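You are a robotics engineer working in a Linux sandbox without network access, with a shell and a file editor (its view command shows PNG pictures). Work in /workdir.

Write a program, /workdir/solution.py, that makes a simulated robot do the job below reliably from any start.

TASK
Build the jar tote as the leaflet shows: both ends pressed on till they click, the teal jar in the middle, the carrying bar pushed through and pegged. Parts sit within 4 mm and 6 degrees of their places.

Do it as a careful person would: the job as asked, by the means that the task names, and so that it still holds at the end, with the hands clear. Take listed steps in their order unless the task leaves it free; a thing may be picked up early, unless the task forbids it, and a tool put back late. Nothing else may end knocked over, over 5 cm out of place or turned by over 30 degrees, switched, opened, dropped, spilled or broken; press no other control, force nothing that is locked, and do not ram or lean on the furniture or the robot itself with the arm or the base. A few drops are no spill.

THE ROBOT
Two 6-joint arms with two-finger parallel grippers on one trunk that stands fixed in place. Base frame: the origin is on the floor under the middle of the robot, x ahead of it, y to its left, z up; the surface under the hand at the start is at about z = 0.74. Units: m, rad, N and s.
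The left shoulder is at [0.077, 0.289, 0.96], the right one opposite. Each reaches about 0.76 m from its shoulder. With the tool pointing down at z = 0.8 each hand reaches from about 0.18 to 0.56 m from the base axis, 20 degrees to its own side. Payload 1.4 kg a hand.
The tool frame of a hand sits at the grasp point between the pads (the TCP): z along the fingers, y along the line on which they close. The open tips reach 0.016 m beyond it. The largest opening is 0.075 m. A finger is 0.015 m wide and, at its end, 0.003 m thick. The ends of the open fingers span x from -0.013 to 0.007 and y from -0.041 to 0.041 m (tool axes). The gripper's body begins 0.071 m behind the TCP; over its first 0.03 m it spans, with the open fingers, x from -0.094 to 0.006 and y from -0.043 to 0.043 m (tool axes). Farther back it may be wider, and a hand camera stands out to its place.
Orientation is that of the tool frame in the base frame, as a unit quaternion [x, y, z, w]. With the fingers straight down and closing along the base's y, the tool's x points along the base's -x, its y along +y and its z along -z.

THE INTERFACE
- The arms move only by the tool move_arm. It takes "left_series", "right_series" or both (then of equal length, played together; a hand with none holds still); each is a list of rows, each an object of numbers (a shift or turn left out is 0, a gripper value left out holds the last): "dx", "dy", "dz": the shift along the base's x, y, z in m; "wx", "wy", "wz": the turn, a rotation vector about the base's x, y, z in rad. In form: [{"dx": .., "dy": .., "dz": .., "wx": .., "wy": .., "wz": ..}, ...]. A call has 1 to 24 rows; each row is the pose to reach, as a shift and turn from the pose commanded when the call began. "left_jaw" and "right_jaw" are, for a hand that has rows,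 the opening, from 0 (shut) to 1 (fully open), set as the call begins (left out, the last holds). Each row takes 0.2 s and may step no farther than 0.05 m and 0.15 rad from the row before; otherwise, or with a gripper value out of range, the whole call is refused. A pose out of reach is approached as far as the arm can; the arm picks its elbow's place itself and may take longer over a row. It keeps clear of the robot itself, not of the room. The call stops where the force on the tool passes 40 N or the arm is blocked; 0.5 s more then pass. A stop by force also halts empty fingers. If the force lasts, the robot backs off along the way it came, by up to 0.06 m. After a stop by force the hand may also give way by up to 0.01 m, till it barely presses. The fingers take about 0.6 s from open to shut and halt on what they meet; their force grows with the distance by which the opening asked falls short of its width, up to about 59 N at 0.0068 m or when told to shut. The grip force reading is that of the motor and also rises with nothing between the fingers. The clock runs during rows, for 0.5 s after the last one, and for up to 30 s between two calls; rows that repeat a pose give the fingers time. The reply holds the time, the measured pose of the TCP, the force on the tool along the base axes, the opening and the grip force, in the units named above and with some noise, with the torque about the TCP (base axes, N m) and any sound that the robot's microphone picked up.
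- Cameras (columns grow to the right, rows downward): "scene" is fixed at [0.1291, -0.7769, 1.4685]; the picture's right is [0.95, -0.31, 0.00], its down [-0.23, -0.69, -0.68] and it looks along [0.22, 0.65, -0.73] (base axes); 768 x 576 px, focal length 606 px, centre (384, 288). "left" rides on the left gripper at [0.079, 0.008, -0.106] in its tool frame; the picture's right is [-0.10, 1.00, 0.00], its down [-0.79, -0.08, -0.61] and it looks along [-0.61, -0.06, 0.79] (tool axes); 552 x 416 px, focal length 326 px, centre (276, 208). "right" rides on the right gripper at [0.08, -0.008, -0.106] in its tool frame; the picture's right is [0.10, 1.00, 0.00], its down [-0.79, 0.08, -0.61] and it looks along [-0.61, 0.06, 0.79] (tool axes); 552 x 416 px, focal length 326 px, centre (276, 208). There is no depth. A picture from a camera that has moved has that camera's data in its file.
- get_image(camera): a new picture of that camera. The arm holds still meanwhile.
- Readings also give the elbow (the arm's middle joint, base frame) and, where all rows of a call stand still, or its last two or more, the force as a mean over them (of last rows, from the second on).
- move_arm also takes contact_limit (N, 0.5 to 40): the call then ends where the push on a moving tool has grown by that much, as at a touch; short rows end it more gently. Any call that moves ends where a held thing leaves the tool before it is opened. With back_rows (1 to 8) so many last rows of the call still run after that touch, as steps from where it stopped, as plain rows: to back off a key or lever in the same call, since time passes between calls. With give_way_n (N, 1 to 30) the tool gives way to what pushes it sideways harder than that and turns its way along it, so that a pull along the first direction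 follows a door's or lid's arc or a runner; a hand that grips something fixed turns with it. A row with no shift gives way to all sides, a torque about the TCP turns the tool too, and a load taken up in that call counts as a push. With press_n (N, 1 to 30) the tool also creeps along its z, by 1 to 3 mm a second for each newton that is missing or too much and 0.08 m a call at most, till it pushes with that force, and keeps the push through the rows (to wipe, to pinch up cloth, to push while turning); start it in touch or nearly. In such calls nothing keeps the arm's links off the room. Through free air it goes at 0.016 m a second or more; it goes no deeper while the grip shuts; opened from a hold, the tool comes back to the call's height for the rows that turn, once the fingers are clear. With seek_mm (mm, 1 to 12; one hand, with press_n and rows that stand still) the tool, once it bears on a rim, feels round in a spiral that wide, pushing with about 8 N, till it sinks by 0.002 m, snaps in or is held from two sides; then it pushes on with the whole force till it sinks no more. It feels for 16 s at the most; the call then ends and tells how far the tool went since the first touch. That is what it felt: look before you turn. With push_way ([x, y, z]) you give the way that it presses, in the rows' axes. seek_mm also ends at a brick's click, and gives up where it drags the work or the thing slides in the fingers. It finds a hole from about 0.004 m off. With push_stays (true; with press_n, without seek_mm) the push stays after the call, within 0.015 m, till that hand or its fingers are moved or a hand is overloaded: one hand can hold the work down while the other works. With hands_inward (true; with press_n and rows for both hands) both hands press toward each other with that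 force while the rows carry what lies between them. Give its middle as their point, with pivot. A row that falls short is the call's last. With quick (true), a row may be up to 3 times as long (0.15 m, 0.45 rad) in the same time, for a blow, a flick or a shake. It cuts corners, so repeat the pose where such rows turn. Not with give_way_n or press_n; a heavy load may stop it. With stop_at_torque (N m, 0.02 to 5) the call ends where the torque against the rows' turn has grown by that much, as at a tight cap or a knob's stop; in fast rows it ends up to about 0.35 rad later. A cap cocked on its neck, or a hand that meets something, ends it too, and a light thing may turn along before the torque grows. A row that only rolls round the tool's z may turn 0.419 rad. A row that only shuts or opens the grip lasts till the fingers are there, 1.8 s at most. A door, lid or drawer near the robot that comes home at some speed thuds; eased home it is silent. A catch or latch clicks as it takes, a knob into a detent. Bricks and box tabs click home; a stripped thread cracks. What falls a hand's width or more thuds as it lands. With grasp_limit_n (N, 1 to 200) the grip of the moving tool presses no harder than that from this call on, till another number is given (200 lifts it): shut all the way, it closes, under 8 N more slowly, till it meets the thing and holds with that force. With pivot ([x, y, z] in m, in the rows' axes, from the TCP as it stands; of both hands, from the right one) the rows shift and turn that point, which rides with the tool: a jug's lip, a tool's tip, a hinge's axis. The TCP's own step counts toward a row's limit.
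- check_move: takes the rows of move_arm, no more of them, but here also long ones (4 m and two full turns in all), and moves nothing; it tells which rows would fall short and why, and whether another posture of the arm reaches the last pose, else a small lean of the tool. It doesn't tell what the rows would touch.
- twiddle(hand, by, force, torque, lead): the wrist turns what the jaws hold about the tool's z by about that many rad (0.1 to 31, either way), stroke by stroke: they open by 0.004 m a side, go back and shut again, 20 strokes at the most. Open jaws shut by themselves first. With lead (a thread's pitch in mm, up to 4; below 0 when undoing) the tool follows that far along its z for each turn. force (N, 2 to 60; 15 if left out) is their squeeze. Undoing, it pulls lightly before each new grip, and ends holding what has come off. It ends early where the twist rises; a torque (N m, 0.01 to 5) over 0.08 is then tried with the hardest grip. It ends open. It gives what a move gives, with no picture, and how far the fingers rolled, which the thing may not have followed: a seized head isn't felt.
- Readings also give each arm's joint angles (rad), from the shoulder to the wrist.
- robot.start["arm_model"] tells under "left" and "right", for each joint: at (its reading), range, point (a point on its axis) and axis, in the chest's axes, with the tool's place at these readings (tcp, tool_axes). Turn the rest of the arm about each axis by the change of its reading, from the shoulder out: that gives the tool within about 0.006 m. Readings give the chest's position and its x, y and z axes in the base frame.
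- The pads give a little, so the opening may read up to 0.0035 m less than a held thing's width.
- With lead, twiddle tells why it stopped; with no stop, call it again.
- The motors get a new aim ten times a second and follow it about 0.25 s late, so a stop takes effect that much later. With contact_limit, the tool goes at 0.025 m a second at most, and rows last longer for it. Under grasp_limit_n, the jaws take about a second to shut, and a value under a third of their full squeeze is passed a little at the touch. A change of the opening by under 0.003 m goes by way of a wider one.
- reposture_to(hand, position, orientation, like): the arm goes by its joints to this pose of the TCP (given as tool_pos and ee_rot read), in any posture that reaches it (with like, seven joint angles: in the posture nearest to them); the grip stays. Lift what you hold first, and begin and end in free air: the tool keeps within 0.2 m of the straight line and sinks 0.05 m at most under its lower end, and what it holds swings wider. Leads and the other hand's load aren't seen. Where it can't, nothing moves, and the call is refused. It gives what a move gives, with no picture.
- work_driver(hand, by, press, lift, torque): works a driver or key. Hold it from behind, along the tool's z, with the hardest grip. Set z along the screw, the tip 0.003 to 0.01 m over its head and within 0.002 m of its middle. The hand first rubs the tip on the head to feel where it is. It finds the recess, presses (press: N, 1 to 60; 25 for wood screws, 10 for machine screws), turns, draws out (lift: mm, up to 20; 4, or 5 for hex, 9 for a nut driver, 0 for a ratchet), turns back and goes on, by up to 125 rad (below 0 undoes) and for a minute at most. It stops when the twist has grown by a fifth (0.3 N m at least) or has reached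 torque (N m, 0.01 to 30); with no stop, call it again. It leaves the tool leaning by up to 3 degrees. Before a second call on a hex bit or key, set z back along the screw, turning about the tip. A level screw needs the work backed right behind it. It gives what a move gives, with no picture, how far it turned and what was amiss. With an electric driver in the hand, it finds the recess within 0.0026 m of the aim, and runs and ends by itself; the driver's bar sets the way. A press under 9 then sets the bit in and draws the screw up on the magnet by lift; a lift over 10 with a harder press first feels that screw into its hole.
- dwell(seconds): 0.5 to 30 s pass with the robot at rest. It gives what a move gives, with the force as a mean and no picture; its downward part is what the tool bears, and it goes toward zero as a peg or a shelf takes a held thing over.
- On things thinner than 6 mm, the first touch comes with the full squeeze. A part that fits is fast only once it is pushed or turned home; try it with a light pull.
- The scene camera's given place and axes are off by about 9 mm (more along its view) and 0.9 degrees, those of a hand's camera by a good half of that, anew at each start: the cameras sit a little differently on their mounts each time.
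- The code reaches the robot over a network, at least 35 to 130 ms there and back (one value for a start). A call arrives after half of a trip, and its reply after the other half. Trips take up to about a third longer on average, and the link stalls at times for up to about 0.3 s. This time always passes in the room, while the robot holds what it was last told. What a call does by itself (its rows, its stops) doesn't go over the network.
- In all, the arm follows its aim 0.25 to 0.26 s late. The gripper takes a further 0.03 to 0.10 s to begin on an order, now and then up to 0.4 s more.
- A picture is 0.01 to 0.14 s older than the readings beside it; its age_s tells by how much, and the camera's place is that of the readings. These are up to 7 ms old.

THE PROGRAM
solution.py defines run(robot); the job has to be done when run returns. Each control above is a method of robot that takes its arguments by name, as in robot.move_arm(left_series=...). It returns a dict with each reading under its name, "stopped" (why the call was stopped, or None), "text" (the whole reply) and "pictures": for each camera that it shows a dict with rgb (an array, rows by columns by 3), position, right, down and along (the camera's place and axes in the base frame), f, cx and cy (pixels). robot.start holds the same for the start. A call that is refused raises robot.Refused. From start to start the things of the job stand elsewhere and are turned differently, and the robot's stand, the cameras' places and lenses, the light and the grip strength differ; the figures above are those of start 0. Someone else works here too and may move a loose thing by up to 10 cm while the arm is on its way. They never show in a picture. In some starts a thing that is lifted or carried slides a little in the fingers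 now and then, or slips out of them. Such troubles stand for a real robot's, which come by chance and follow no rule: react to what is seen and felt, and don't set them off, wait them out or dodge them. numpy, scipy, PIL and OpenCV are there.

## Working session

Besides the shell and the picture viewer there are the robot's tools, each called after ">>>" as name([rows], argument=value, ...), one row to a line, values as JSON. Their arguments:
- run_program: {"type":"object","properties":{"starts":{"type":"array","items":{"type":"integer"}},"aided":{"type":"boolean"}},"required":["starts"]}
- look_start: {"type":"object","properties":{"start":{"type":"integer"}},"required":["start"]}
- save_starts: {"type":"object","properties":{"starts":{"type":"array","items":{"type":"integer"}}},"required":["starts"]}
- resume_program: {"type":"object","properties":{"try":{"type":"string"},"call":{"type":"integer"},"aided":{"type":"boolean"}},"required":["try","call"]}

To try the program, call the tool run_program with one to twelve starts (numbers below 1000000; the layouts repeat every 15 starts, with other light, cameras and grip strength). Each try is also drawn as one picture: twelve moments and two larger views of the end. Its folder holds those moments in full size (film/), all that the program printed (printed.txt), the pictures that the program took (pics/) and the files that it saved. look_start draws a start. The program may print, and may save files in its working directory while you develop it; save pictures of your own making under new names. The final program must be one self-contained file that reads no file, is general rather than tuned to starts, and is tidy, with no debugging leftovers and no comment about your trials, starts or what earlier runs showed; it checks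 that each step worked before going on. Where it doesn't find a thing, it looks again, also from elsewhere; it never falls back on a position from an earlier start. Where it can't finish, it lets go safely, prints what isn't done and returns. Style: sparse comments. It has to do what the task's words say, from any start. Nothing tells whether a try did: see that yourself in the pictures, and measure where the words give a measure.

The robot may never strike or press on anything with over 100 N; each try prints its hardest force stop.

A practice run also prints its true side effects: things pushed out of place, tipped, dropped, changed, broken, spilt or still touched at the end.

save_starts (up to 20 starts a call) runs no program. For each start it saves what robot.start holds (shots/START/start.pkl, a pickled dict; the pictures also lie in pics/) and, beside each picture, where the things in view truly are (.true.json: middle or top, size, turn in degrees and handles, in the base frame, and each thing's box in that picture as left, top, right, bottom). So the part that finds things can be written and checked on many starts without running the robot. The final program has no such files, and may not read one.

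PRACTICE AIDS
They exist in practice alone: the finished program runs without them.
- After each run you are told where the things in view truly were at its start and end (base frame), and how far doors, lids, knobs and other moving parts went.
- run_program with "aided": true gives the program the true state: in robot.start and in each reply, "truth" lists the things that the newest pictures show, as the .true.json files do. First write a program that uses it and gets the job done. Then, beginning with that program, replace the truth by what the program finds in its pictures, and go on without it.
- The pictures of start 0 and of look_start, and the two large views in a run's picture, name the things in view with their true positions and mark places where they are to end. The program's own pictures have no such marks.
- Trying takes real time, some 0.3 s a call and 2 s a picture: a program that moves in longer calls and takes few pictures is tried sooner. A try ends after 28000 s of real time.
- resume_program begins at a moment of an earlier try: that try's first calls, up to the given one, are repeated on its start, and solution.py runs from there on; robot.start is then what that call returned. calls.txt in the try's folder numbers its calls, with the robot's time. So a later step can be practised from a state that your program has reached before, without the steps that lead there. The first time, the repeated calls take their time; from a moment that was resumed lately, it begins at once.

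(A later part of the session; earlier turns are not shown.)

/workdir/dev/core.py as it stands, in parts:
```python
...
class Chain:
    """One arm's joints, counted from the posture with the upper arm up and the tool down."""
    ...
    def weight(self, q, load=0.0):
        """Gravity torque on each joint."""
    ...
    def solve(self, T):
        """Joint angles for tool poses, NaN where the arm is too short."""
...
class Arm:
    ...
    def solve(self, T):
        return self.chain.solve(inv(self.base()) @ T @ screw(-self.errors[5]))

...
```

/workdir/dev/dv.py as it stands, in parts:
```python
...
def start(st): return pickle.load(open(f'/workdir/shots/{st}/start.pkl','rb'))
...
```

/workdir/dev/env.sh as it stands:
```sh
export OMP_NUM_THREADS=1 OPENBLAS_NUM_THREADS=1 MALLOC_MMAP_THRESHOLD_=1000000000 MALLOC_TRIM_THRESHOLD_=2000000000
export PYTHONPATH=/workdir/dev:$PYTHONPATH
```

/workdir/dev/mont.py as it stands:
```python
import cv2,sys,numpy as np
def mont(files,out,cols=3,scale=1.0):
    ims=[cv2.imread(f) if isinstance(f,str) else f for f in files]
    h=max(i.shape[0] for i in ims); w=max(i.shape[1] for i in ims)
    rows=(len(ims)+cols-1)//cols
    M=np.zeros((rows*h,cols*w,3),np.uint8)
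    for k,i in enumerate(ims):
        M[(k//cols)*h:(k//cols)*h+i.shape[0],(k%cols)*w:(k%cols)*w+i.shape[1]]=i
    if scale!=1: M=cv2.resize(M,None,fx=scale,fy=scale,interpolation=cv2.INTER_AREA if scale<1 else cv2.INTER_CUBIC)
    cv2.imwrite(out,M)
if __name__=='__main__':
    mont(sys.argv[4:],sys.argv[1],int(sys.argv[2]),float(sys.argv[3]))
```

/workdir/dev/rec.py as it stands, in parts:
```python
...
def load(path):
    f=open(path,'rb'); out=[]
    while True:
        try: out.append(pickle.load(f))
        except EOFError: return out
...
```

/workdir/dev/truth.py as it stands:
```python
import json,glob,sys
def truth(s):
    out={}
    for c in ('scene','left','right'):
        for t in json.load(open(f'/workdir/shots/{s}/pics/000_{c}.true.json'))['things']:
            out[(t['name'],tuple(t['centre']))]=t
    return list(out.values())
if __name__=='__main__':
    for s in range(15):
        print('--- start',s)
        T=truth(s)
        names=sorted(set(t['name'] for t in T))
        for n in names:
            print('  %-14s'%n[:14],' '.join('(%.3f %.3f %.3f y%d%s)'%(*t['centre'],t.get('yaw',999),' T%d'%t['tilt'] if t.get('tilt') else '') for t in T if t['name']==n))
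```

```bash
cd /workdir; cut -c1-170 runs/020_start0/printed.txt | grep -v "look " | sed -n '30,260p' | sed 's/ \+/ /g'
```

```text
[70 t121 c18] confirm [-0.8 -0.5 0.2 0.2 -0.3 0. ]
[70 t121 c18] hold [-2.5 -0.5 -0. 0.2 -0.5 0. ]
[73 t126 c18] hover [[0.3, 6.7, -4.5], [0.6, 6.7, -3.6]] tilt [ 1.2 -0.2 -0.5] sd 1.47 F [0.1 0.5 0.4]
[74 t129 c18] watch 18 [0.23 0.25 0.26 0.3 ]
[78 t140 c19] high [[2.5, 3.2, -0.1], [2.5, 3.2, 0.2]] tilt [ 0.5 -0.3 0. ] sd 0.29 F [ 1.6 -0.6 0.7]
[79 t142 c19] near [[-0.6, 0.7, -0.5], [-0.9, 0.7, -0.5]] tilt [-0. 0.2 0.4] sd 0.79 F [ 1.3 -0.8 1.9]
[81 t145 c19] near [[1.5, 0.7, -1.7], [1.5, 0.7, -1.8]] tilt [-0. -0.2 0. ] sd 1.02 F [ 0.7 -1.3 0.3]
[83 t148 c19] near [[-0.9, -1.7, 2.6], [-0.9, -1.7, 2.5]] tilt [-0.2 0.1 -0.1] sd 1.13 F [-1.1 -0.2 0.9]
[85 t150 c19] near [[0.3, 0.1, -0.0], [0.3, 0.1, -0.0]] tilt [-0. -0.1 -0. ] sd 1.22 F [ 0.5 -0.1 -0.2]
[86 t150 c19] seen [[0.1, 0.0, 0.2], [0.2, 0.0, 0.2]] tilt [-0. -0.1 -0.1] sd 0.28 F [ 0.5 -0.1 -0.2]
[87 t153 c19] in [[0.6, 0.3, 0.6], [0.6, 0.3, 0.7]] tilt [ 0.1 -0.1 -0.1] sd 0.63 F [-0.3 -0.1 0.4]
[88 t154 c19] >> move_arm None {'heard': 'snap'} []
[88 t154 c19] press 4 [[0.2, 0.5, -0.9], [0.3, 0.5, -0.8]] tilt [ 0.1 -0. -0.2] sd 0.84 F [ 1.8 -1.3 5. ]
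[93 t159 c20] left [[0.2, 0.0, 0.1], [0.2, 0.0, 0.2]] tilt [ 0.2 -0.2 0.1] sd 0.27 F [-0.4 0.2 -1.5]
[93 t159 c20] == checkpoint 1
[93 t159 c25] plan lower slat 0.4908 left [-45. 0. 14.] [ 0.17 0. -0.98] tip 0
[99 t183 c25] confirm [-0.6 1.8 -0.8 -0.4 0.1 0.2]
[101 t185 c26] confirm [ 0.3 0.6 -0.6 -0.2 0.2 0.1]
[102 t189 c26] at grasp [-0.2 0.6 0.7 0.3 0.3 -0. ]
[103 t190 c26] width 0.0111
[105 t194 c26] confirm [ 0.2 0.2 -0.3 -0.1 0. -0.1]
[105 t194 c26] hold [-0.7 0.2 -0.4 -0.1 -0.3 -0.1]
[108 t201 c27] hover [[-2.4, -0.7, 1.0], [-2.4, -0.6, 0.9]] tilt [-0.4 -0. -0. ] sd 0.92 F [-2.8 2.2 -1.3]
[109 t203 c28] watch 70 [0.41 0.54 0.6 0.82]
[113 t215 c29] high [[1.9, -1.5, -2.2], [1.9, -1.8, -1.7]] tilt [-0.3 0.1 0.1] sd 0.38 F [ 0.3 -0.2 1.8]
[114 t217 c29] near [[-0.2, 0.6, -0.2], [-0.1, -0.3, 0.5]] tilt [0.1 0.2 0.2] sd 0.58 F [ 0. 0. -0.4]
[115 t217 c29] seen [[-0.3, 0.4, 0.6], [-0.2, 0.1, 1.5]] tilt [0. 0.3 0.1] sd 0.36 F [ 0. 0. -0.4]
[116 t220 c29] in [[0.7, -0.2, -0.3], [0.6, 0.3, -1.1]] tilt [ 0.4 -0.2 -0.1] sd 0.75 F [ 0.3 -1.4 1.2]
[117 t220 c29] seen [[0.7, 0.2, -0.2], [0.6, 1.1, -1.0]] tilt [ 0.5 -0.2 -0.2] sd 0.42 F [ 0.3 -1.4 1.2]
[119 t226 c29] in [[0.2, -0.7, -0.1], [0.2, -0.5, -0.2]] tilt [ 0.2 -0. -0.1] sd 1.03 F [-0.2 0.2 -0.9]
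[120 t226 c30] seen [[-0.3, -0.2, -0.3], [-0.3, -0.1, -0.6]] tilt [ 0.2 -0.1 -0. ] sd 0.52 F [-0.2 0.2 -0.9]
[121 t231 c30] in [[0.1, 0.6, 0.8], [0.1, 0.6, 0.7]] tilt [ 0.2 -0. 0. ] sd 1.23 F [-1.3 1.7 1. ]
[122 t231 c30] seen [[0.2, -0.4, 1.1], [0.2, -0.2, 1.4]] tilt [ 0.1 0.1 -0. ] sd 0.67 F [-1.3 1.7 1. ]
[127 t236 c31] left [[-0.0, 0.2, 0.2], [-0.0, 0.1, 0.8]] tilt [-0.7 0.2 0. ] sd 0.38 F [-0.8 0.3 -2.9]
[127 t236 c31] == checkpoint 2
[127 t236 c33] plan lower slat 0.4966 left [-45. 0. 14.] [ 0.17 0. -0.98] tip 0
[132 t253 c33] confirm [-0. -0.2 0.4 0.1 -0. 0.2]
[134 t256 c34] confirm [ 0.3 -0.1 -0.1 -0. -0. 0. ]
[137 t260 c34] at grasp [-0.6 0.3 -1.3 -0.2 0. -0. ]
[138 t262 c34] width 0.0112
[140 t265 c34] confirm [ 0.2 0.1 0.2 0.3 0.4 -0.2]
[140 t265 c34] hold [-0.9 0.1 -1.5 0.3 0.4 -0.2]
[143 t273 c35] hover [[0.5, -1.4, 0.2], [0.5, -2.2, 0.1]] tilt [-0. -0. 0.2] sd 0.91 F [ 1.6 -0.9 1.5]
[144 t275 c36] watch 57 [0.39 0.44 0.91 0.93]
[147 t281 c36] high [[-0.0, 0.9, -2.5], [0.0, 1.5, -1.9]] tilt [ 0. 0.1 -0.1] sd 0.41 F [ 0.7 -0.7 1.4]
[148 t283 c36] near [[0.5, -0.2, -0.4], [0.5, 0.4, -1.1]] tilt [ 0. -0.2 -0.2] sd 0.57 F [-1.4 1.5 0.5]
[149 t283 c37] seen [[0.3, -0.4, -0.3], [0.3, 0.2, -0.7]] tilt [-0.1 -0.1 -0.2] sd 0.39 F [-1.4 1.5 0.5]
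[150 t286 c37] in [[0.3, 0.6, 0.2], [0.2, -0.6, 0.1]] tilt [-0.2 -0. 0.3] sd 0.79 F [ 1.5 -0.8 1.1]
[151 t286 c37] seen [[0.4, 0.3, 0.2], [0.4, -0.8, 0.1]] tilt [-0.2 -0. 0.3] sd 0.44 F [ 1.5 -0.8 1.1]
[153 t293 c37] in [[-0.8, -0.1, 0.0], [-0.8, 0.2, 1.0]] tilt [ 0.1 0.3 -0.1] sd 1.06 F [-2.4 1.6 -0.4]
[154 t293 c38] seen [[-0.9, 0.0, -0.0], [-0.9, 0.3, 1.0]] tilt [ 0. 0.3 -0.1] sd 0.53 F [-2.4 1.6 -0.4]
[155 t297 c38] in [[-0.4, 1.2, 1.2], [-0.4, 1.1, 1.0]] tilt [-0. -0. 0.] sd 1.20 F [ 0.2 -1.1 1.1]
[156 t297 c38] seen [[0.2, 1.0, 1.6], [0.2, 0.6, 1.5]] tilt [ 0. -0. 0.1] sd 0.83 F [ 0.2 -1.1 1.1]
[161 t303 c39] left [[-1.1, 0.7, -0.4], [-1.0, 1.0, 1.6]] tilt [ 0.4 0.5 -0.1] sd 0.66 F [ 0. -0.4 -1. ]
[161 t303 c39] == checkpoint 3
[161 t303 c41] plan upper slat 1.097 left [-45. 0. 14.] [ 0. 0. -1.] tip 0
[166 t318 c42] confirm [ 0.2 0.1 0.5 0.1 -0.2 0.1]
[168 t320 c42] confirm [-0.1 0.2 -0.1 0. -0. 0.1]
[169 t323 c42] at grasp [-1.1 0.5 0.2 -0.1 -0.1 -0.2]
[170 t324 c42] width 0.0114
[172 t327 c42] confirm [ 0.5 0.2 0.8 -0.1 0.7 -0.2]
[172 t327 c42] hold [-0.4 0.3 0.7 -0.1 0.9 -0.2]
[175 t334 c42] hover [[-1.1, -3.2, -0.3], [-1.1, -2.6, -0.2]] tilt [-0.1 0. -0.2] sd 0.89 F [-1.7 0.6 -0.6]
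[176 t336 c44] watch 58 [1.04 1.04 1.05 1.05]
[178 t341 c44] high [[0.8, 1.1, 0.1], [0.7, 1.9, -0.4]] tilt [ 0.3 -0.1 -0.2] sd 0.50 F [ 4.3 -2.7 1. ]
[179 t343 c44] near [[0.2, -0.9, -2.8], [0.2, -1.2, -3.3]] tilt [-0.2 -0.1 0.1] sd 0.78 F [ 1.4 -0.6 1.2]
[180 t343 c44] seen [[0.4, -1.2, -2.9], [0.3, -1.3, -3.2]] tilt [-0.3 -0.1 0. ] sd 0.66 F [ 1.4 -0.6 1.2]
[181 t346 c44] in [[0.6, 0.9, 1.7], [0.5, -0.2, 1.3]] tilt [ 0.1 -0.1 0.3] sd 0.82 F [ 0.4 -0.6 0.6]
[182 t346 c44] seen [[0.7, 0.2, 1.9], [0.6, -0.6, 1.6]] tilt [ 0. -0.1 0.2] sd 0.75 F [ 0.4 -0.6 0.6]
[184 t354 c45] in [[-0.4, 0.8, 1.8], [-0.4, 0.7, 3.3]] tilt [0.2 0.4 0. ] sd 1.08 F [-2.6 3.2 -1.4]
[185 t354 c45] seen [[-0.2, 0.5, 1.9], [-0.2, 0.2, 3.4]] tilt [0. 0.4 0.1] sd 0.91 F [-2.6 3.2 -1.4]
[186 t358 c45] in [[0.2, 0.4, 2.7], [0.2, 0.1, 2.7]] tilt [-0.1 0. 0.1] sd 1.06 F [ 0.5 -0.1 1.5]
[187 t358 c45] seen [[0.5, 0.8, 2.7], [0.5, 0.0, 2.8]] tilt [-0.1 0. 0.2] sd 0.94 F [ 0.5 -0.1 1.5]
[192 t363 c46] left [[-0.5, 0.4, 1.3], [-0.5, 0.4, 0.0]] tilt [-0.4 -0.3 -0. ] sd 0.87 F [-0.2 0.8 -1.4]
[192 t363 c46] == checkpoint 4
[192 t363 c47] plan upper slat 3.068 left [-60. 0. 14.] [ 0.17 0. -0.98] tip 0
[195 t373 c47] confirm [-0.6 -0.8 1.1 0. 0. 0.2]
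[197 t375 c48] confirm [ 0.7 -0.3 0.1 -0. 0.1 0. ]
[198 t378 c48] at grasp [-0.7 -0.9 -0.5 -0.2 0.1 0. ]
[199 t379 c48] width 0.0111
[201 t382 c48] confirm [ 0.5 0.2 -0.3 0.1 0. -0.2]
[201 t382 c48] hold [ 1.6 0.2 -1.1 0.1 0. -0.2]
[204 t391 c50] hover [[0.8, 0.9, 0.9], [0.7, -0.6, 0.3]] tilt [-0.2 -0.2 0.4] sd 0.84 F [0.1 1.4 0.7]
[206 t393 c50] high [[-1.2, -0.4, -1.5], [-1.2, 0.0, -1.8]] tilt [ 0.2 -0.1 -0.1] sd 0.72 F [ 0.5 -0.5 0.2]
[207 t395 c50] near [[0.1, 0.5, -1.8], [0.0, -0.2, -2.8]] tilt [ 0.3 -0.3 0.2] sd 0.89 F [ 1.4 -0.5 1.6]
[208 t395 c50] seen [[-0.5, 0.3, -1.8], [-0.6, -0.2, -2.7]] tilt [ 0.3 -0.3 0.1] sd 0.65 F [ 1.4 -0.5 1.6]
[209 t399 c50] in [[0.1, 0.0, 0.9], [0.1, 0.2, 0.8]] tilt [ 0.4 -0. -0. ] sd 0.94 F [ 0.4 -1. 0.4]
[210 t399 c51] seen [[-0.3, 0.1, 0.7], [-0.3, 0.0, 0.6]] tilt [ 0.4 -0. 0. ] sd 0.61 F [ 0.4 -1. 0.4]
[212 t404 c51] in [[-2.4, -0.7, 2.1], [-2.4, -0.4, 4.3]] tilt [-0.1 0.6 -0.1] sd 1.05 F [ 0.9 1. -1.3]
[213 t404 c51] seen [[-2.2, -0.4, 1.9], [-2.2, -0.4, 4.2]] tilt [-0. 0.6 -0. ] sd 0.61 F [ 0.9 1. -1.3]
[215 t407 c53] watch 70 [0.48 0.52 0.54 0.65]
[218 t416 c54] wide slat 0.80 291 -> 0.87 289 [ 0.1 0.1 0.1 -0.1 0.1 -0. ]
[218 t416 c54] high [[-0.8, -0.8, 2.6], [-0.8, -0.0, 2.1]] tilt [-0.1 -0.1 -0.2] sd 0.45 F [-0.4 0.3 -2.2]
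[219 t418 c54] near [[-1.3, -0.0, 1.7], [-1.2, 0.7, 3.0]] tilt [-0.1 0.3 -0.2] sd 0.73 F [-1. -1.2 1.2]
[220 t418 c55] seen [[-1.3, -0.3, 1.3], [-1.3, 0.5, 2.4]] tilt [-0.2 0.3 -0.2] sd 0.42 F [-1. -1.2 1.2]
[221 t422 c55] in [[0.4, 0.0, 0.1], [0.4, 0.8, 0.1]] tilt [ 0.2 0. -0.2] sd 0.77 F [ 0.5 -0.4 1.5]
[222 t422 c55] seen [[0.3, -0.2, 0.0], [0.3, 0.6, -0.3]] tilt [ 0.1 -0.1 -0.2] sd 0.43 F [ 0.5 -0.4 1.5]
[224 t428 c55] in [[-1.3, -0.8, 1.3], [-1.3, -0.1, 2.2]] tilt [ 0.2 0.2 -0.2] sd 0.96 F [-2.3 1.9 -0.3]
[225 t428 c55] seen [[-0.6, -0.6, 1.0], [-0.6, -0.4, 1.7]] tilt [ 0.2 0.2 -0.1] sd 0.45 F [-2.3 1.9 -0.3]
[226 t432 c55] in [[-0.1, -0.6, 1.4], [-0.1, -0.4, 1.3]] tilt [-0.1 -0. -0.1] sd 0.87 F [-0.2 0.1 1.1]
[227 t432 c56] seen [[-0.3, -0.6, 1.4], [-0.3, -0.3, 1.4]] tilt [-0.1 -0. -0.1] sd 0.55 F [-0.2 0.1 1.1]
[232 t437 c57] left [[-0.6, -0.3, 0.7], [-0.6, 0.4, 0.3]] tilt [ 0.1 -0.1 -0.2] sd 0.55 F [-0.4 0.6 -1.9]
[232 t437 c57] == checkpoint 5
[232 t437 c58] plan jar 1.932 right [ 0. 0. 56.] [ 0.64 0. -0.77] tip 0
[237 t456 c60] confirm [ 0.5 -0.3 -0.7 -0.1 -0.1 -0.2]
[239 t458 c60] confirm [-0.2 -0.9 0.3 0. -0.1 -0.1]
[241 t462 c60] at grasp [-0.4 -0.6 0.8 -0.3 0.2 0. ]
[242 t464 c60] width 0.0419
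[244 t467 c60] confirm [-1.1 -0.1 -0.1 0.2 0.5 -0.2]
[244 t467 c60] hold [ 0.7 -0.1 1.6 0.2 0.4 -0.2]
[248 t477 c61] hover [[-2.1, 0.7, -3.8]] tilt [ 0.3 1.1 -0.2] sd 0.23 F [-1.6 -0.9 0.2]
[250 t480 c61] high [[-1.5, -0.8, -0.6]] tilt [ 0.1 0.5 -0.5] sd 0.19 F [ 0.1 0. -0.8]
[251 t483 c61] near [[-0.2, 0.2, 0.7]] tilt [-0.2 -0.1 0.1] sd 0.71 F [-0.9 -1.3 0.4]
[252 t483 c62] seen [[0.3, -0.8, 0.6]] tilt [-0.2 -0.1 0.1] sd 0.18 F [-0.9 -1.3 0.4]
[253 t486 c62] in [[1.1, -0.3, 1.5]] tilt [-0.2 -0.2 0.2] sd 0.69 F [ 0.3 -0.3 1.1]
[254 t486 c62] seen [[1.3, -1.6, 1.3]] tilt [-0.3 -0.2 0.1] sd 0.20 F [ 0.3 -0.3 1.1]
[258 t491 c63] left [[-0.1, -1.7, 0.6]] tilt [-0.1 0.1 0.6] sd 0.42 F [-0.4 0.5 -1.6]
[258 t491 c63] == checkpoint 6
[258 t491 c63] plan teal jar 0.02778 right [ 0. 0. 56.] [ 0.17 0. -0.98] tip 0
[261 t501 c64] confirm [-1.3 -0.3 -0.2 0. -0.3 0.3]
[263 t504 c64] confirm [-0.8 0.3 -0.1 -0. -0.3 -0. ]
[264 t506 c64] at grasp [-0.5 0. -0.6 0. 0.1 -0.1]
[265 t508 c64] width 0.0414
[267 t511 c65] confirm [-0.7 0.1 -0.3 0. -0.4 0.1]
[267 t511 c65] hold [-1.5 0.1 -0.9 0. -0.8 0.1]
[270 t521 c66] hover [[-1.3, 0.5, 0.7]] tilt [ 0.2 0.3 -0.5] sd 0.19 F [-1.9 -3. -2. ]
[272 t525 c67] high [[3.1, -0.2, -0.2]] tilt [ 0. -0.2 -0.1] sd 0.19 F [-1.6 -0.4 -0.4]
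[273 t527 c67] near [[0.4, -0.6, -0.3]] tilt [-0.1 -0.3 -0.6] sd 0.58 F [0.1 0.8 0.4]
[274 t527 c67] seen [[1.3, 0.1, -0.0]] tilt [-0. -0.2 -0.5] sd 0.18 F [0.1 0.8 0.4]
[275 t530 c67] in [[-0.7, 0.5, 1.1]] tilt [ 0. -0.1 -0.5] sd 0.61 F [-0.9 0.6 0.2]
[276 t530 c68] seen [[-0.6, -0.1, 1.2]] tilt [ 0.1 -0.1 -0.5] sd 0.19 F [-0.9 0.6 0.2]
[280 t536 c69] left [[-0.3, 0.6, 1.0]] tilt [-0.3 -0.4 -0.3] sd 0.42 F [ 0.6 0.8 -1.2]
[280 t536 c69] == checkpoint 7
[280 t536 c70] plan jar 0.5427 right [ 0. 0. 56.] [ 0. 0. -1.] tip 0
[283 t545 c70] unsound block 0.62 0.29 97
[283 t545 c70] confirm [-0.9 0.4 -0.4 -0.2 -0.1 -0. ]
[285 t548 c70] confirm [-0.4 -0.6 -0.1 -0. 0. 0.1]
[289 t553 c70] at grasp [-3.1 0.3 -0.7 -0.1 0.5 -0.1]
[290 t555 c70] width 0.0418
[292 t558 c71] unsound block 0.71 0.17 58
[292 t558 c71] confirm [-1.2 0.2 0.5 -0.2 -0.4 0.3]
[292 t558 c71] hold [-1.5 0.2 -0.3 -0.2 -0.4 0.3]
[296 t570 c72] hover [[-1.1, 3.2, -1.9]] tilt [ 0.5 0.2 -0.2] sd 0.23 F [-1.6 -1.4 -1.1]
[298 t573 c72] high [[3.1, -3.1, 2.1]] tilt [-0.4 -0.4 -0.2] sd 0.22 F [ 0. -0.6 -0.6]
[299 t575 c72] near [[1.0, -1.1, 0.9]] tilt [-0.3 -0.2 0. ] sd 0.57 F [1. 0.2 0.6]
[300 t575 c73] seen [[1.1, -1.2, 1.0]] tilt [-0.3 -0.2 0.2] sd 0.22 F [1. 0.2 0.6]
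[301 t578 c73] in [[0.2, -0.2, 1.2]] tilt [-0.2 -0.2 -0. ] sd 0.57 F [0.1 0.3 1.8]
[302 t578 c73] seen [[0.0, 0.0, 1.4]] tilt [-0.2 -0.2 -0. ] sd 0.22 F [0.1 0.3 1.8]
[306 t584 c74] left [[0.3, 0.5, 0.4]] tilt [-0.2 -0.2 0. ] sd 1.16 F [-0.9 0.8 -1.5]
[306 t584 c74] == checkpoint 8
[306 t584 c74] plan bar 0.6891 right [-120. 0. 3.] [ 0. 0. -1.] tip 0
[309 t594 c76] confirm [-1.5 -0.3 0.6 0. -0. 0.1]
[311 t597 c76] confirm [-0.6 0.6 0.1 -0. -0.1 -0.2]
[312 t600 c76] at grasp [-0.4 1.1 -0.6 -0.1 -0. -0. ]
[313 t601 c76] width 0.0154
[315 t604 c76] confirm [-0. -1.3 1.6 -0.2 0.7 0.6]
[315 t604 c76] hold [-0.8 -1.3 0.5 -0.2 0.7 0.6]
[318 t613 c76] hover [[-3.3, -4.2, -0.4]] tilt [-0.2 0.6 -0.3] sd 2.49 F [-1.6 1.4 -0.7]
[319 t614 c77] watch 201 [1.24 1.34 1.37 1.41]
[322 t620 c77] wide bar 0.84 64 -> 1.03 62 [-1.5 -3.2 3.8 0.5 -1.2 -0.3]
[322 t620 c77] high [[-7.7, -5.2, -5.8]] tilt [-0.4 0.5 -1.6] sd 1.50 F [ 2.8 -1.6 0.4]
[323 t623 c77] near [[-3.7, -0.8, 0.1]] tilt [-0.1 0.2 -0.2] sd 1.54 F [-2. -3.4 -1.6]
[325 t625 c77] near [[-3.4, -0.0, -1.1]] tilt [ 0. 0.7 -0.2] sd 1.56 F [ 1.8 -4.6 -0.2]
[327 t627 c77] near [[-3.3, 0.1, -1.0]] tilt [-0. 0.5 0.1] sd 1.58 F [ 2.5 -2.7 0.4]
[329 t630 c77] near [[-2.7, -1.0, -1.3]] tilt [ 0.1 0.2 -0.2] sd 1.60 F [ 0.8 -3.3 -1. ]
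[331 t632 c77] near [[-2.7, -1.1, -0.1]] tilt [-0.2 0.1 -0.2] sd 1.61 F [ 2.5 -3.3 -0.5]
[332 t632 c77] seen [[-4.6, -2.4, -1.3]] tilt [-0.4 0.7 -0.4] sd 1.17 F [ 2.5 -3.3 -0.5]
[334 t635 c77] near [[-2.6, -0.8, -0.6]] tilt [-0. 0.1 -0.2] sd 1.22 F [ 0.9 -5.4 1.4]
[335 t635 c78] seen [[-4.1, -1.0, -0.7]] tilt [-0.1 0.2 -0.3] sd 1.00 F [ 0.9 -5.4 1.4]
[336 t637 c78] in [[-3.2, -1.1, -1.2]] tilt [-0.4 0.7 -0.1] sd 1.06 F [ 2.5 -5.3 0.2]
[337 t637 c78] unsound floor 0.44 0.44 407
[337 t637 c78] unsound end 0.15 0.87 155
[337 t637 c78] seen [[-3.3, -1.4, -1.1]] tilt [-0.3 0.7 -0.1] sd 1.48 F [ 2.5 -5.3 0.2]
[339 t644 c78] in [[-93.0, -8.8, -57.2]] tilt [ 2.4 16.6 -6.5] sd 1.80 F [ -2.2 -26. 0.2]
[340 t644 c79] unsound floor 0.15 0.22 538
[340 t644 c79] unsound end 0.20 0.03 76
[340 t644 c79] wide bar 0.09 88 -> 0.95 114 [-22. 12.4 -10.7 -5.2 2.9 11.2]
[340 t644 c79] seen [[-90.4, -14.0, -0.5]] tilt [ 1. 3.7 -7.4] sd 1.74 F [ -2.2 -26. 0.2]
Traceback (most recent call last):
 File "solution.py", line 12, in run
 J.step(n); checkpoint((J,n+1),w,n)
 ~~~~~~^^^
 File "/workdir/dev/core.py", line 1899, in step
 self.bring([bar_site(ends[0], 0, True), bar_site(ends[1], np.pi, True)])
 ~~~~~~~~~~^^^^^^^^^^^^^^^^^^^^^^^^^^^^^^^^^^^^^^^^^^^^^^^^^^^^^^^^^^^^^^
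 File "/workdir/dev/core.py", line 1882, in bring
 Insertion(self.fitter, arm, site).run()
 ~~~~~~~~~~~~~~~~~~~~~~~~~~~~~~~~~~~~~^^
 File "/workdir/dev/core.py", line 1777, in run
 glide(arm, self.tool(site.backed(0.009)), 0.004, free=False)
 ~~~~~^^^^^^^^^^^^^^^^^^^^^^^^^^^^^^^^^^^^^^^^^^^^^^^^^^^^^^^
 File "/workdir/dev/core.py", line 1617, in glide
 if not arm.drive(path, **options):
 ~~~~~~~~~^^^^^^^^^^^^^^^^^
 File "/workdir/dev/harness.py", line 43, in drive
 r0=a.read.copy(); aim0=a.aim.copy(); q0=a.joints().copy(); tr=a.trail.copy(); ok=_drive(a,path,push,free,jaw)
 ~~~~~~^^^^^^^^^^^^^^^^^^^^^^
 File "/workdir/dev/core.py", line 965, in drive
 self.send([gap(origin, T) for T in self.chain.tool(chunk)], jaw)
 ~~~~~~~~~^^^^^^^^^^^^^^^^^^^^^^^^^^^^^^^^^^^^^^^^^^^^^^^^^^^^^^^
 File "/workdir/dev/core.py", line 940, in send
 self.reply = self.robot.move_arm(**options)
 ~~~~~~~~~~~~~~~~~~~^^^^^^^^^^^
 File "/workdir/dev/harness.py", line 13, in call
 r=getattr(s.r,name)(**a); s.n+=1; s.last=r; s.t=r.get('time',s.t)
Refused: row 1 steps farther than a row can; nothing moved
```

View /workdir/runs/020_start0/film.png

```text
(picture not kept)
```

```bash
cd /workdir/dev; . env.sh; python looks.py 020_start0 560 311 315 318 322 332 337
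```

```text
(no output)
```

View /workdir/dev/m1.png

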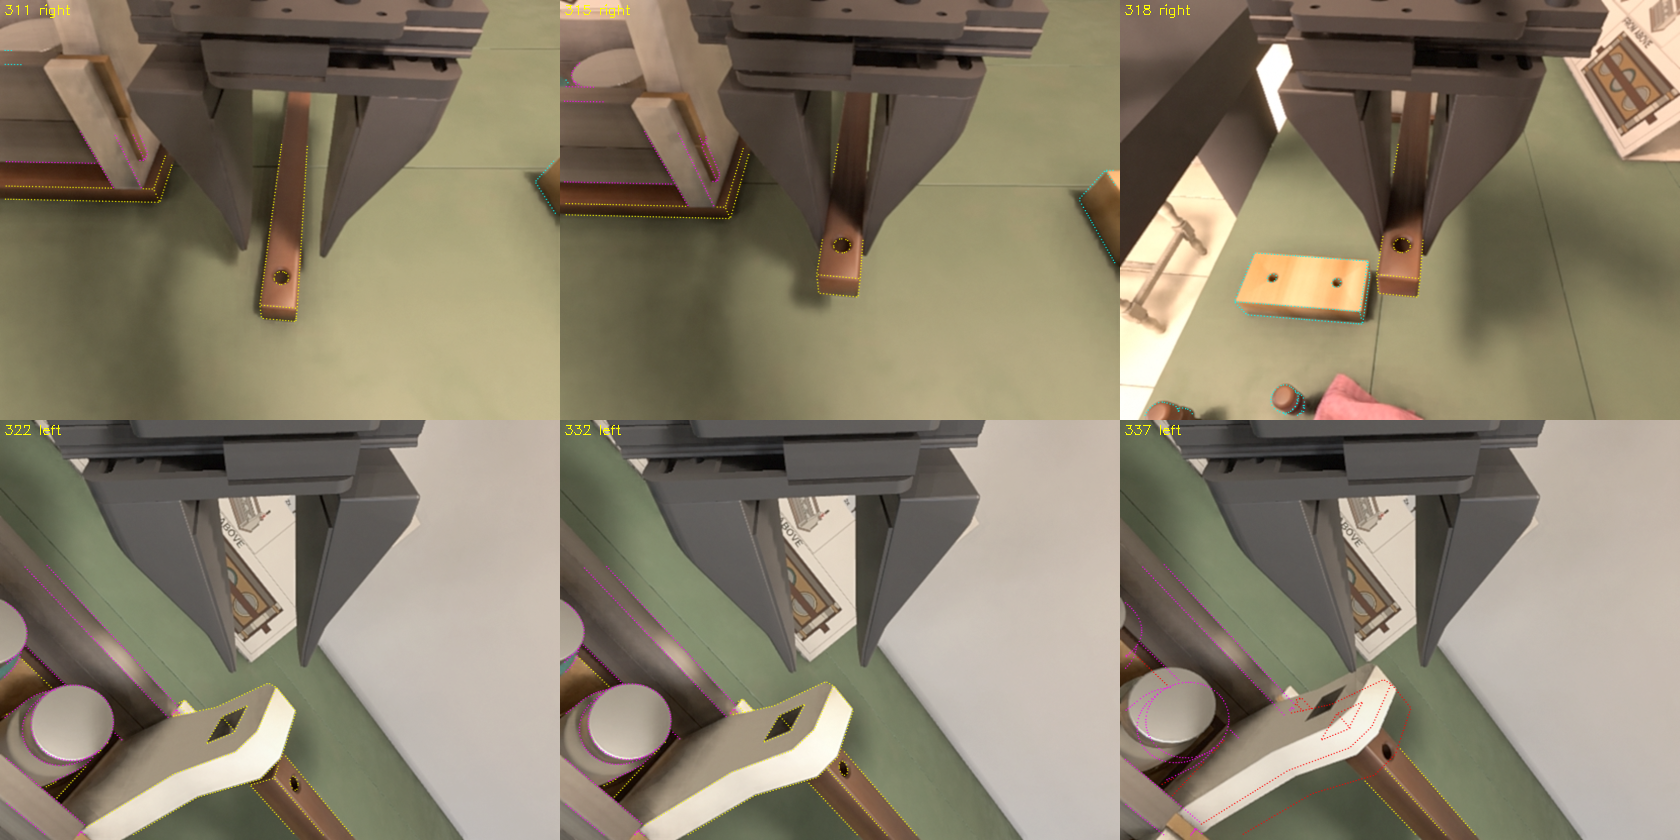

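```bash
cd /workdir/dev; . env.sh; cat > drv.py <<'E'
from dv import *
import sys
def drives(run):
    f=open(f'/workdir/runs/{run}/drives.pkl','rb'); D=[]
    while True:
        try: D.append(pickle.load(f))
        except Exception: return D
if __name__=='__main__':
  for d in drives(sys.argv[1]):
    if int(sys.argv[2])<=d['n']<=int(sys.argv[3]):
        print(d['n'],d['h'][0],len(d['path']),'q',d['q'],'step',np.round((d['path'][-1]-d['q0'])*1e3).astype(int),'miss',np.round((d['path'][-1]-d['q'])*1e3).astype(int),'aim-read',np.round((d['aim']-d['read'])*1e3).astype(int),'tr',np.round(d['trail'].T*1e3).astype(int).tolist(),d['F'])
E
python drv.py 020_start0 312 337; grep -n "" ../runs/020_start0/calls.txt | sed -n '323,327p' | cut -c1-200
```

```text
312 r 9 q [ 0.26  0.44  0.75 -1.18  0.01 -0.34] step [   1   84   21 -105    1    0] miss [-5 -1 -1  3  1  5] aim-read [ 2  9  1 -4  7 -1] tr [[2, 1, -5, 0, -1, -3], [5, 9, 9, 7, 6, 6]] [-0.3, -0.8, 1.5]
314 r 11 q [ 0.25  0.31  0.7  -0.98  0.   -0.34] step [  -1 -144  -45  190    0    1] miss [ 1 -5  5 -6  1  1] aim-read [ -3 -13 -11   2   2   3] tr [[0, 1, -6, 1, 0, -3], [5, 9, 9, 7, 6, 6]] [0.5, 0.1, -1.3]
317 r 35 q [-0.31  0.3   0.22 -0.51  0.    1.87] step [-561   -7 -476  475    2 2207] miss [4 0 6 2 3 1] aim-read [ -1  12 -11  -5   8   2] tr [[0, 1, -6, 1, 0, -3], [5, 9, 9, 7, 6, 6]] [-1.6, 1.4, -0.7]
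319 r 5 q [-0.27  0.29  0.25 -0.52  0.01  1.83] step [ 40 -19  33  -7   9 -35] miss [-2 -6 -8  6  0  6] aim-read [  6 -12  -1   1   8  -4] tr [[3, 3, -2, 2, 2, -4], [5, 9, 9, 7, 6, 6]] [2.8, -1.6, 0.4]
321 l 22 q [-0.74  0.4   0.3  -1.54 -0.26  1.39] step [ -740   760  -148 -1047  -264  1401] miss [  4  -4   2 -10  -3   3] aim-read [ -3  12  -7 -18  -9   7] tr [[-2, 3, 0, -3, -1, 2], [5, 12, 9, 6, 5, 3]] [-2.9, 1.8, -0.6]
323 r 7 q [-0.23  0.28  0.24 -0.49  0.02  1.81] step [ 45  -7  -7  22   8 -18] miss [10 -1  4 -2  3 -6] aim-read [ 17 -11 -12  12  11 -12] tr [[2, -1, -7, 6, 2, 0], [5, 9, 8, 7, 6, 5]] [-2.0, -3.4, -1.6]
324 r 3 q [-0.24  0.28  0.24 -0.5   0.02  1.82] step [-5  3 -1  0  2  8] miss [-3  3 -1  4  2  3] aim-read [  2  11 -15   9  11   5] tr [[10, -1, -6, 5, 3, -4], [5, 9, 8, 7, 6, 6]] [-2.7, 0.7, -1.8]
325 r 3 q [-0.23  0.28  0.24 -0.49  0.01  1.81] step [ 11  -1   4   2   2 -11] miss [ 4  4  2 -4 12  0] aim-read [17 -6  4  9 22 -8] tr [[8, 0, -6, 5, 3, -2], [5, 9, 8, 7, 6, 6]] [1.8, -4.6, -0.2]
326 r 3 q [-0.23  0.28  0.23 -0.5   0.01  1.82] step [-11   7  -3  -2  12  14] miss [-9  3  2  3  8  5] aim-read [ -4  13 -12   0  28   8] tr [[10, 1, -5, 4, 14, -3], [5, 9, 8, 7, 6, 6]] [-2.6, 0.5, -0.7]
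327 r 3 q [-0.23  0.28  0.24 -0.5   0.01  1.81] step [  6  -1   7   1   9 -10] miss [ 5 -1  5 -1  8 -8] aim-read [ 14  -8   8  11  34 -15] tr [[3, 2, -5, 5, 20, -1], [5, 9, 8, 7, 6, 6]] [2.5, -2.7, 0.4]
328 r 3 q [-0.24  0.29  0.23 -0.49  0.03  1.82] step [-9  3  0  0  8  7] miss [-1 -7  2 -2 -5  3] aim-read [ 0  4 -6  5 26  3] tr [[6, 2, -3, 5, 26, -6], [5, 9, 8, 7, 6, 6]] [-4.6, 1.2, -1.2]
329 r 3 q [-0.23  0.29  0.24 -0.5   0.02  1.81] step [ 14 -11   7  -4  -5 -12] miss [ 6 -5  4 -1  4 -3] aim-read [ 17 -16   9  -3  21 -13] tr [[6, -2, -3, 5, 23, -5], [5, 9, 8, 7, 6, 6]] [0.8, -3.3, -1.0]
330 r 3 q [-0.23  0.29  0.24 -0.5   0.02  1.81] step [-9 -1 -1  1  4 12] miss [-6  1  1  1  3 10] aim-read [ -4 -12 -10  12  34  11] tr [[8, -4, -2, 4, 25, -6], [5, 9, 9, 7, 6, 6]] [0.8, 0.3, -2.0]
331 r 3 q [-0.23  0.28  0.24 -0.5   0.02  1.81] step [ 9 -3  6 -1  4 -5] miss [ 7  0  2  1  2 -4] aim-read [ 17 -13   9  -1  34  -8] tr [[5, -4, -2, 5, 26, 2], [6, 9, 8, 7, 6, 6]] [2.5, -3.3, -0.5]
333 r 3 q [-0.24  0.28  0.24 -0.49  0.03  1.83] step [-7  7 -4  6 10 15] miss [-1  5 -1  2  2  0] aim-read [  2  11 -11  14  34   7] tr [[9, -4, -1, 5, 26, 0], [6, 9, 9, 7, 6, 6]] [-1.9, 0.3, -1.2]
334 r 3 q [-0.23  0.29  0.24 -0.49  0.03  1.81] step [ 14   2   4   0   2 -14] miss [ 6 -2  2  1  3 -3] aim-read [21  6  9  8 36 -9] tr [[9, -2, -1, 6, 27, 0], [6, 10, 9, 7, 6, 6]] [0.9, -5.4, 1.4]
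336 r 6 q [-0.19  0.28  0.25 -0.5   0.02  1.78] step [ 40  -7  10  -1   5 -35] miss [ 4  5  0  4 10 -2] aim-read [21 -7  8  3 44 -9] tr [[12, -2, -1, 6, 28, -1], [6, 10, 9, 7, 6, 6]] [2.5, -5.3, 0.2]
323:323 622.7 s move_arm
324:324 623.9 s move_arm
325:325 625.0 s move_arm
326:326 626.2 s move_arm
327:327 627.4 s move_arm
```

```bash
cd /workdir/dev; . env.sh; python looks.py 020_start0 560 315p:.5,.63,.1 315:.5,.63,.1 311p:.5,.68,.1 322p:.53,.88,.12 322:.53,.88,.12 337p:.5,.82,.14
```

```text
(no output)
```

View /workdir/dev/m1.png

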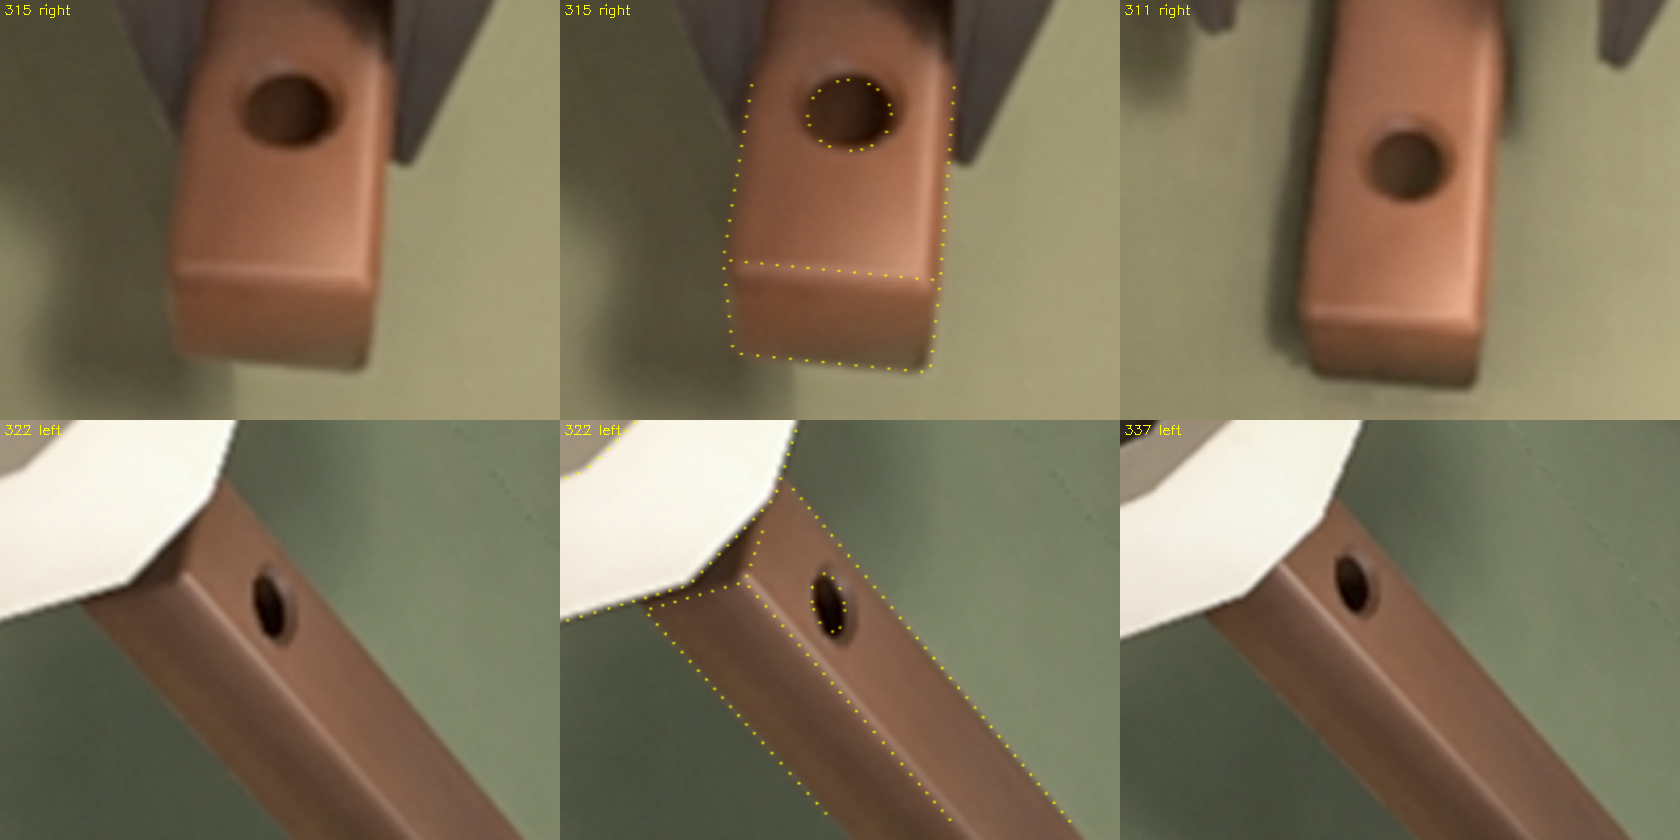

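```bash
cd /workdir/dev; . env.sh; cat > t13.py <<'E'
from drv import *
S=start(0)
for h in HANDS:
  ch=Chain(S,h)
  D=[d for r in ('020_start0','019_start0') for d in drives(r) if d['h']==h and d['free'] and d['ok'] and d['push'] is None and not(r[:3]=='020' and d['n']>319) and not (r[:3]=='019' and d['n']>195)]
  print(h,len(D))
  for j in range(6):
    X=[];Y=[];sm=[]
    for d in D:
        P=np.r_[d['q0'][None],d['path']][:,j]; st=np.diff(P); s=np.sign(st[-1]); k=len(st)-1
        while k>0 and np.sign(st[k-1])==s: k-=1
        run=abs(P[-1]-P[k]); wt=ch.weight(d['read']); ld={'jar':.15,'teal jar':.15,'end':.1,'slat':.05,'bar':.05}.get(d['held'],0)
        lw=(ch.weight(d['read'],ld)-wt)[j]
        x=[1,s,wt[j],s*abs(wt[j]),lw]; y=(d['aim']-d['read'])[j]*1e3
        (X if run>.02 else sm).append(x+[y,run*1e3,abs(st[-1])*1e3,(d['path'][-1]-d['q'])[j]*1e3,len(st)])
    X=np.array(X); sm=np.array(sm); A=X[:,:5]; y=X[:,5]
    c0=np.linalg.lstsq(A[:,:2],y,rcond=None)[0]; c=np.linalg.solve(A.T@A+1e-2*np.eye(5),A.T@y)
    r=y-A@c; rs=(sm[:,5]-sm[:,:5]@c)*sm[:,1]
    print(' j',j,len(X),'simple',c0,'sd %.1f'%np.std(y-A[:,:2]@c0),'full',c,'sd %.1f'%r.std(),'lag1 %.2f'%np.corrcoef(r[1:],r[:-1])[0,1],'online miss %.1f'%X[:,8].std(),'| small',len(sm),'res %.1f+-%.1f'%(rs.mean(),rs.std()),'miss %.1f'%sm[:,8].std(), 'long/short %.1f %.1f'%(r[X[:,6]>100].std(),r[X[:,6]<=100].std()))
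E
python t13.py
```

```text
left 102
 j 0 27 simple [0.72 5.07] sd 1.9 full [0.72 5.07 0.   0.   0.  ] sd 1.9 lag1 0.18 online miss 2.4 | small 75 res -1.8+-2.3 miss 1.8 long/short 2.0 1.3
 j 1 51 simple [-0.42 10.35] sd 5.1 full [  0.48   4.73  -0.22   0.94 -12.57] sd 4.4 lag1 0.07 online miss 6.7 | small 51 res -3.9+-6.2 miss 4.6 long/short 4.4 4.1
 j 2 75 simple [-3.18  8.64] sd 5.6 full [ 8.65 -5.09 -2.08  2.56 -6.73] sd 5.4 lag1 -0.01 online miss 6.7 | small 27 res -1.8+-5.2 miss 6.0 long/short 5.9 4.8
 j 3 79 simple [-0.75  7.89] sd 4.9 full [  0.68   3.95  -0.79   5.65 -60.04] sd 4.0 lag1 -0.17 online miss 6.0 | small 23 res -4.5+-4.2 miss 5.2 long/short 3.7 4.3
 j 4 15 simple [-0.94  7.75] sd 2.9 full [ -0.44   6.53 -11.1    9.88  -4.34] sd 2.2 lag1 0.05 online miss 7.1 | small 87 res -3.6+-4.4 miss 4.6 long/short 2.3 1.5
 j 5 24 simple [-0.96  4.55] sd 2.2 full [-0.96  4.55  0.   -0.   -0.43] sd 2.2 lag1 -0.41 online miss 3.8 | small 78 res -2.0+-3.3 miss 4.2 long/short 2.4 1.4
right 96
 j 0 40 simple [0.78 4.91] sd 3.0 full [0.78 4.91 0.   0.   0.  ] sd 3.0 lag1 -0.00 online miss 4.6 | small 56 res -1.6+-3.0 miss 2.7 long/short 3.1 1.0
 j 1 65 simple [-0.09  8.95] sd 5.6 full [ -1.99   0.32   0.17   1.51 -16.83] sd 3.8 lag1 -0.02 online miss 8.0 | small 31 res -2.0+-4.3 miss 5.0 long/short 3.8 3.7
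 j 2 70 simple [-2.78  9.18] sd 6.4 full [-4.96  4.57  0.41  0.92  4.81] sd 6.3 lag1 -0.05 online miss 9.1 | small 26 res -2.9+-5.8 miss 5.9 long/short 7.1 4.4
 j 3 78 simple [-1.38  8.39] sd 6.0 full [ -1.32   8.1    0.23   0.07 -80.55] sd 5.5 lag1 0.15 online miss 7.1 | small 18 res -3.9+-5.5 miss 6.5 long/short 5.8 4.6
 j 4 29 simple [1.26 7.39] sd 3.3 full [-0.15  5.29 -2.14 15.04 -3.74] sd 2.2 lag1 -0.23 online miss 7.3 | small 67 res -2.0+-4.2 miss 3.6 long/short 2.3 2.1
 j 5 36 simple [-2.08  6.06] sd 3.5 full [-2.08  6.06 -0.    0.    0.54] sd 3.5 lag1 -0.01 online miss 4.5 | small 60 res -2.1+-3.7 miss 4.5 long/short 2.9 3.9
```

```bash
cd /workdir/dev; . env.sh; cat > t14.py <<'E'
from drv import *
S=start(0)
for h in HANDS:
  ch=Chain(S,h)
  D=[d for r in ('020_start0','019_start0','017_start0') for d in drives(r) if d['h']==h and d['free'] and d['ok'] and d['push'] is None and not(r[:3]=='020' and d['n']>319) and not (r[:3]=='019' and d['n']>195)]
  for j in range(6):
    X=[]
    for d in D:
        P=np.r_[d['q0'][None],d['path']][:,j]; st=np.diff(P); s=np.sign(st[-1]); k=len(st)-1
        while k>0 and np.sign(st[k-1])==s: k-=1
        run=abs(P[-1]-P[k]); wt=ch.weight(d['read']); ld={'jar':.15,'teal jar':.15,'end':.1,'slat':.05,'bar':.05}.get(d['held'],0)
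        lw=(ch.weight(d['read'],ld)-wt)[j]
        if run>.015: X.append([1,s,wt[j],s*abs(wt[j]),lw,(d['aim']-d['read'])[j]*1e3,d['read'][j],st[-3:].sum()*1e3])
    X=np.array(X); A=X[:,[0,1,2,3,4,7]]; y=X[:,5]; q=X[:,6]
    def fit(A): c=np.linalg.solve(A.T@A+1e-2*np.eye(A.shape[1]),A.T@y); return c,(y-A@c).std()
    Ns=np.arange(2,400,.25); sds=np.array([fit(np.c_[A,np.sin(N*q),np.cos(N*q)])[1] for N in Ns]); b=np.argsort(sds)[:1]
    sd2=np.array([fit(np.c_[A,X[:,1]*np.sin(N*q),X[:,1]*np.cos(N*q)])[1] for N in Ns])
    N=Ns[b[0]]; c,_=fit(np.c_[A,np.sin(N*q),np.cos(N*q)])
    print(h,j,len(X),'sd %.1f'%fit(A)[1],'N',N,'%.1f'%sds.min(),c,'| mult',Ns[sd2.argmin()],'%.1f'%sd2.min())
E
python t14.py
```

```text
left 0 29 sd 1.8 N 364.5 1.1 [ 0.54  3.5   0.    0.    0.    0.07 -1.39  1.64] | mult 133.5 1.3
left 1 58 sd 4.1 N 231.75 3.7 [  0.51   2.99  -0.23   0.91 -12.95   0.13   2.22  -1.54] | mult 181.5 3.7
left 2 85 sd 5.2 N 355.25 4.8 [ 9.12 -7.37 -2.1   2.42 -7.2   0.19 -2.39 -2.  ] | mult 34.25 4.6
left 3 95 sd 4.0 N 57.25 3.7 [  0.89   1.59  -1.17   5.72 -59.55   0.12   1.23  -2.02] | mult 225.0 3.8
left 4 20 sd 1.8 N 165.25 1.4 [-0.    4.68 -1.97 15.77  1.93  0.2  -2.18  0.14] | mult 177.75 1.2
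left 5 28 sd 2.1 N 49.0 1.7 [-0.59  4.32 -0.   -0.   -0.62  0.03  2.29  1.37] | mult 29.5 1.7
right 0 44 sd 2.7 N 255.0 2.2 [ 0.19  3.22  0.    0.    0.    0.05  2.84 -0.96] | mult 126.0 2.2
right 1 69 sd 3.7 N 363.0 3.5 [ -1.25  -1.63   0.05   1.64 -18.55   0.09  -0.43  -2.05] | mult 216.5 3.4
right 2 78 sd 6.2 N 46.25 5.8 [-10.58   6.68   1.67   0.26   4.03   0.16  -3.12  -1.71] | mult 2.0 5.7
right 3 88 sd 5.5 N 260.25 4.9 [ -1.55   7.85   0.84   0.51 -73.59  -0.01  -2.98  -2.17] | mult 150.5 5.0
right 4 31 sd 1.9 N 144.5 1.5 [ 0.21  5.2   4.69 14.23  4.47  0.13  0.09  1.91] | mult 84.25 1.4
right 5 40 sd 3.3 N 71.75 2.6 [-1.22  6.26  0.   -0.    0.48 -0.03  0.63  3.25] | mult 3.0 2.7
```

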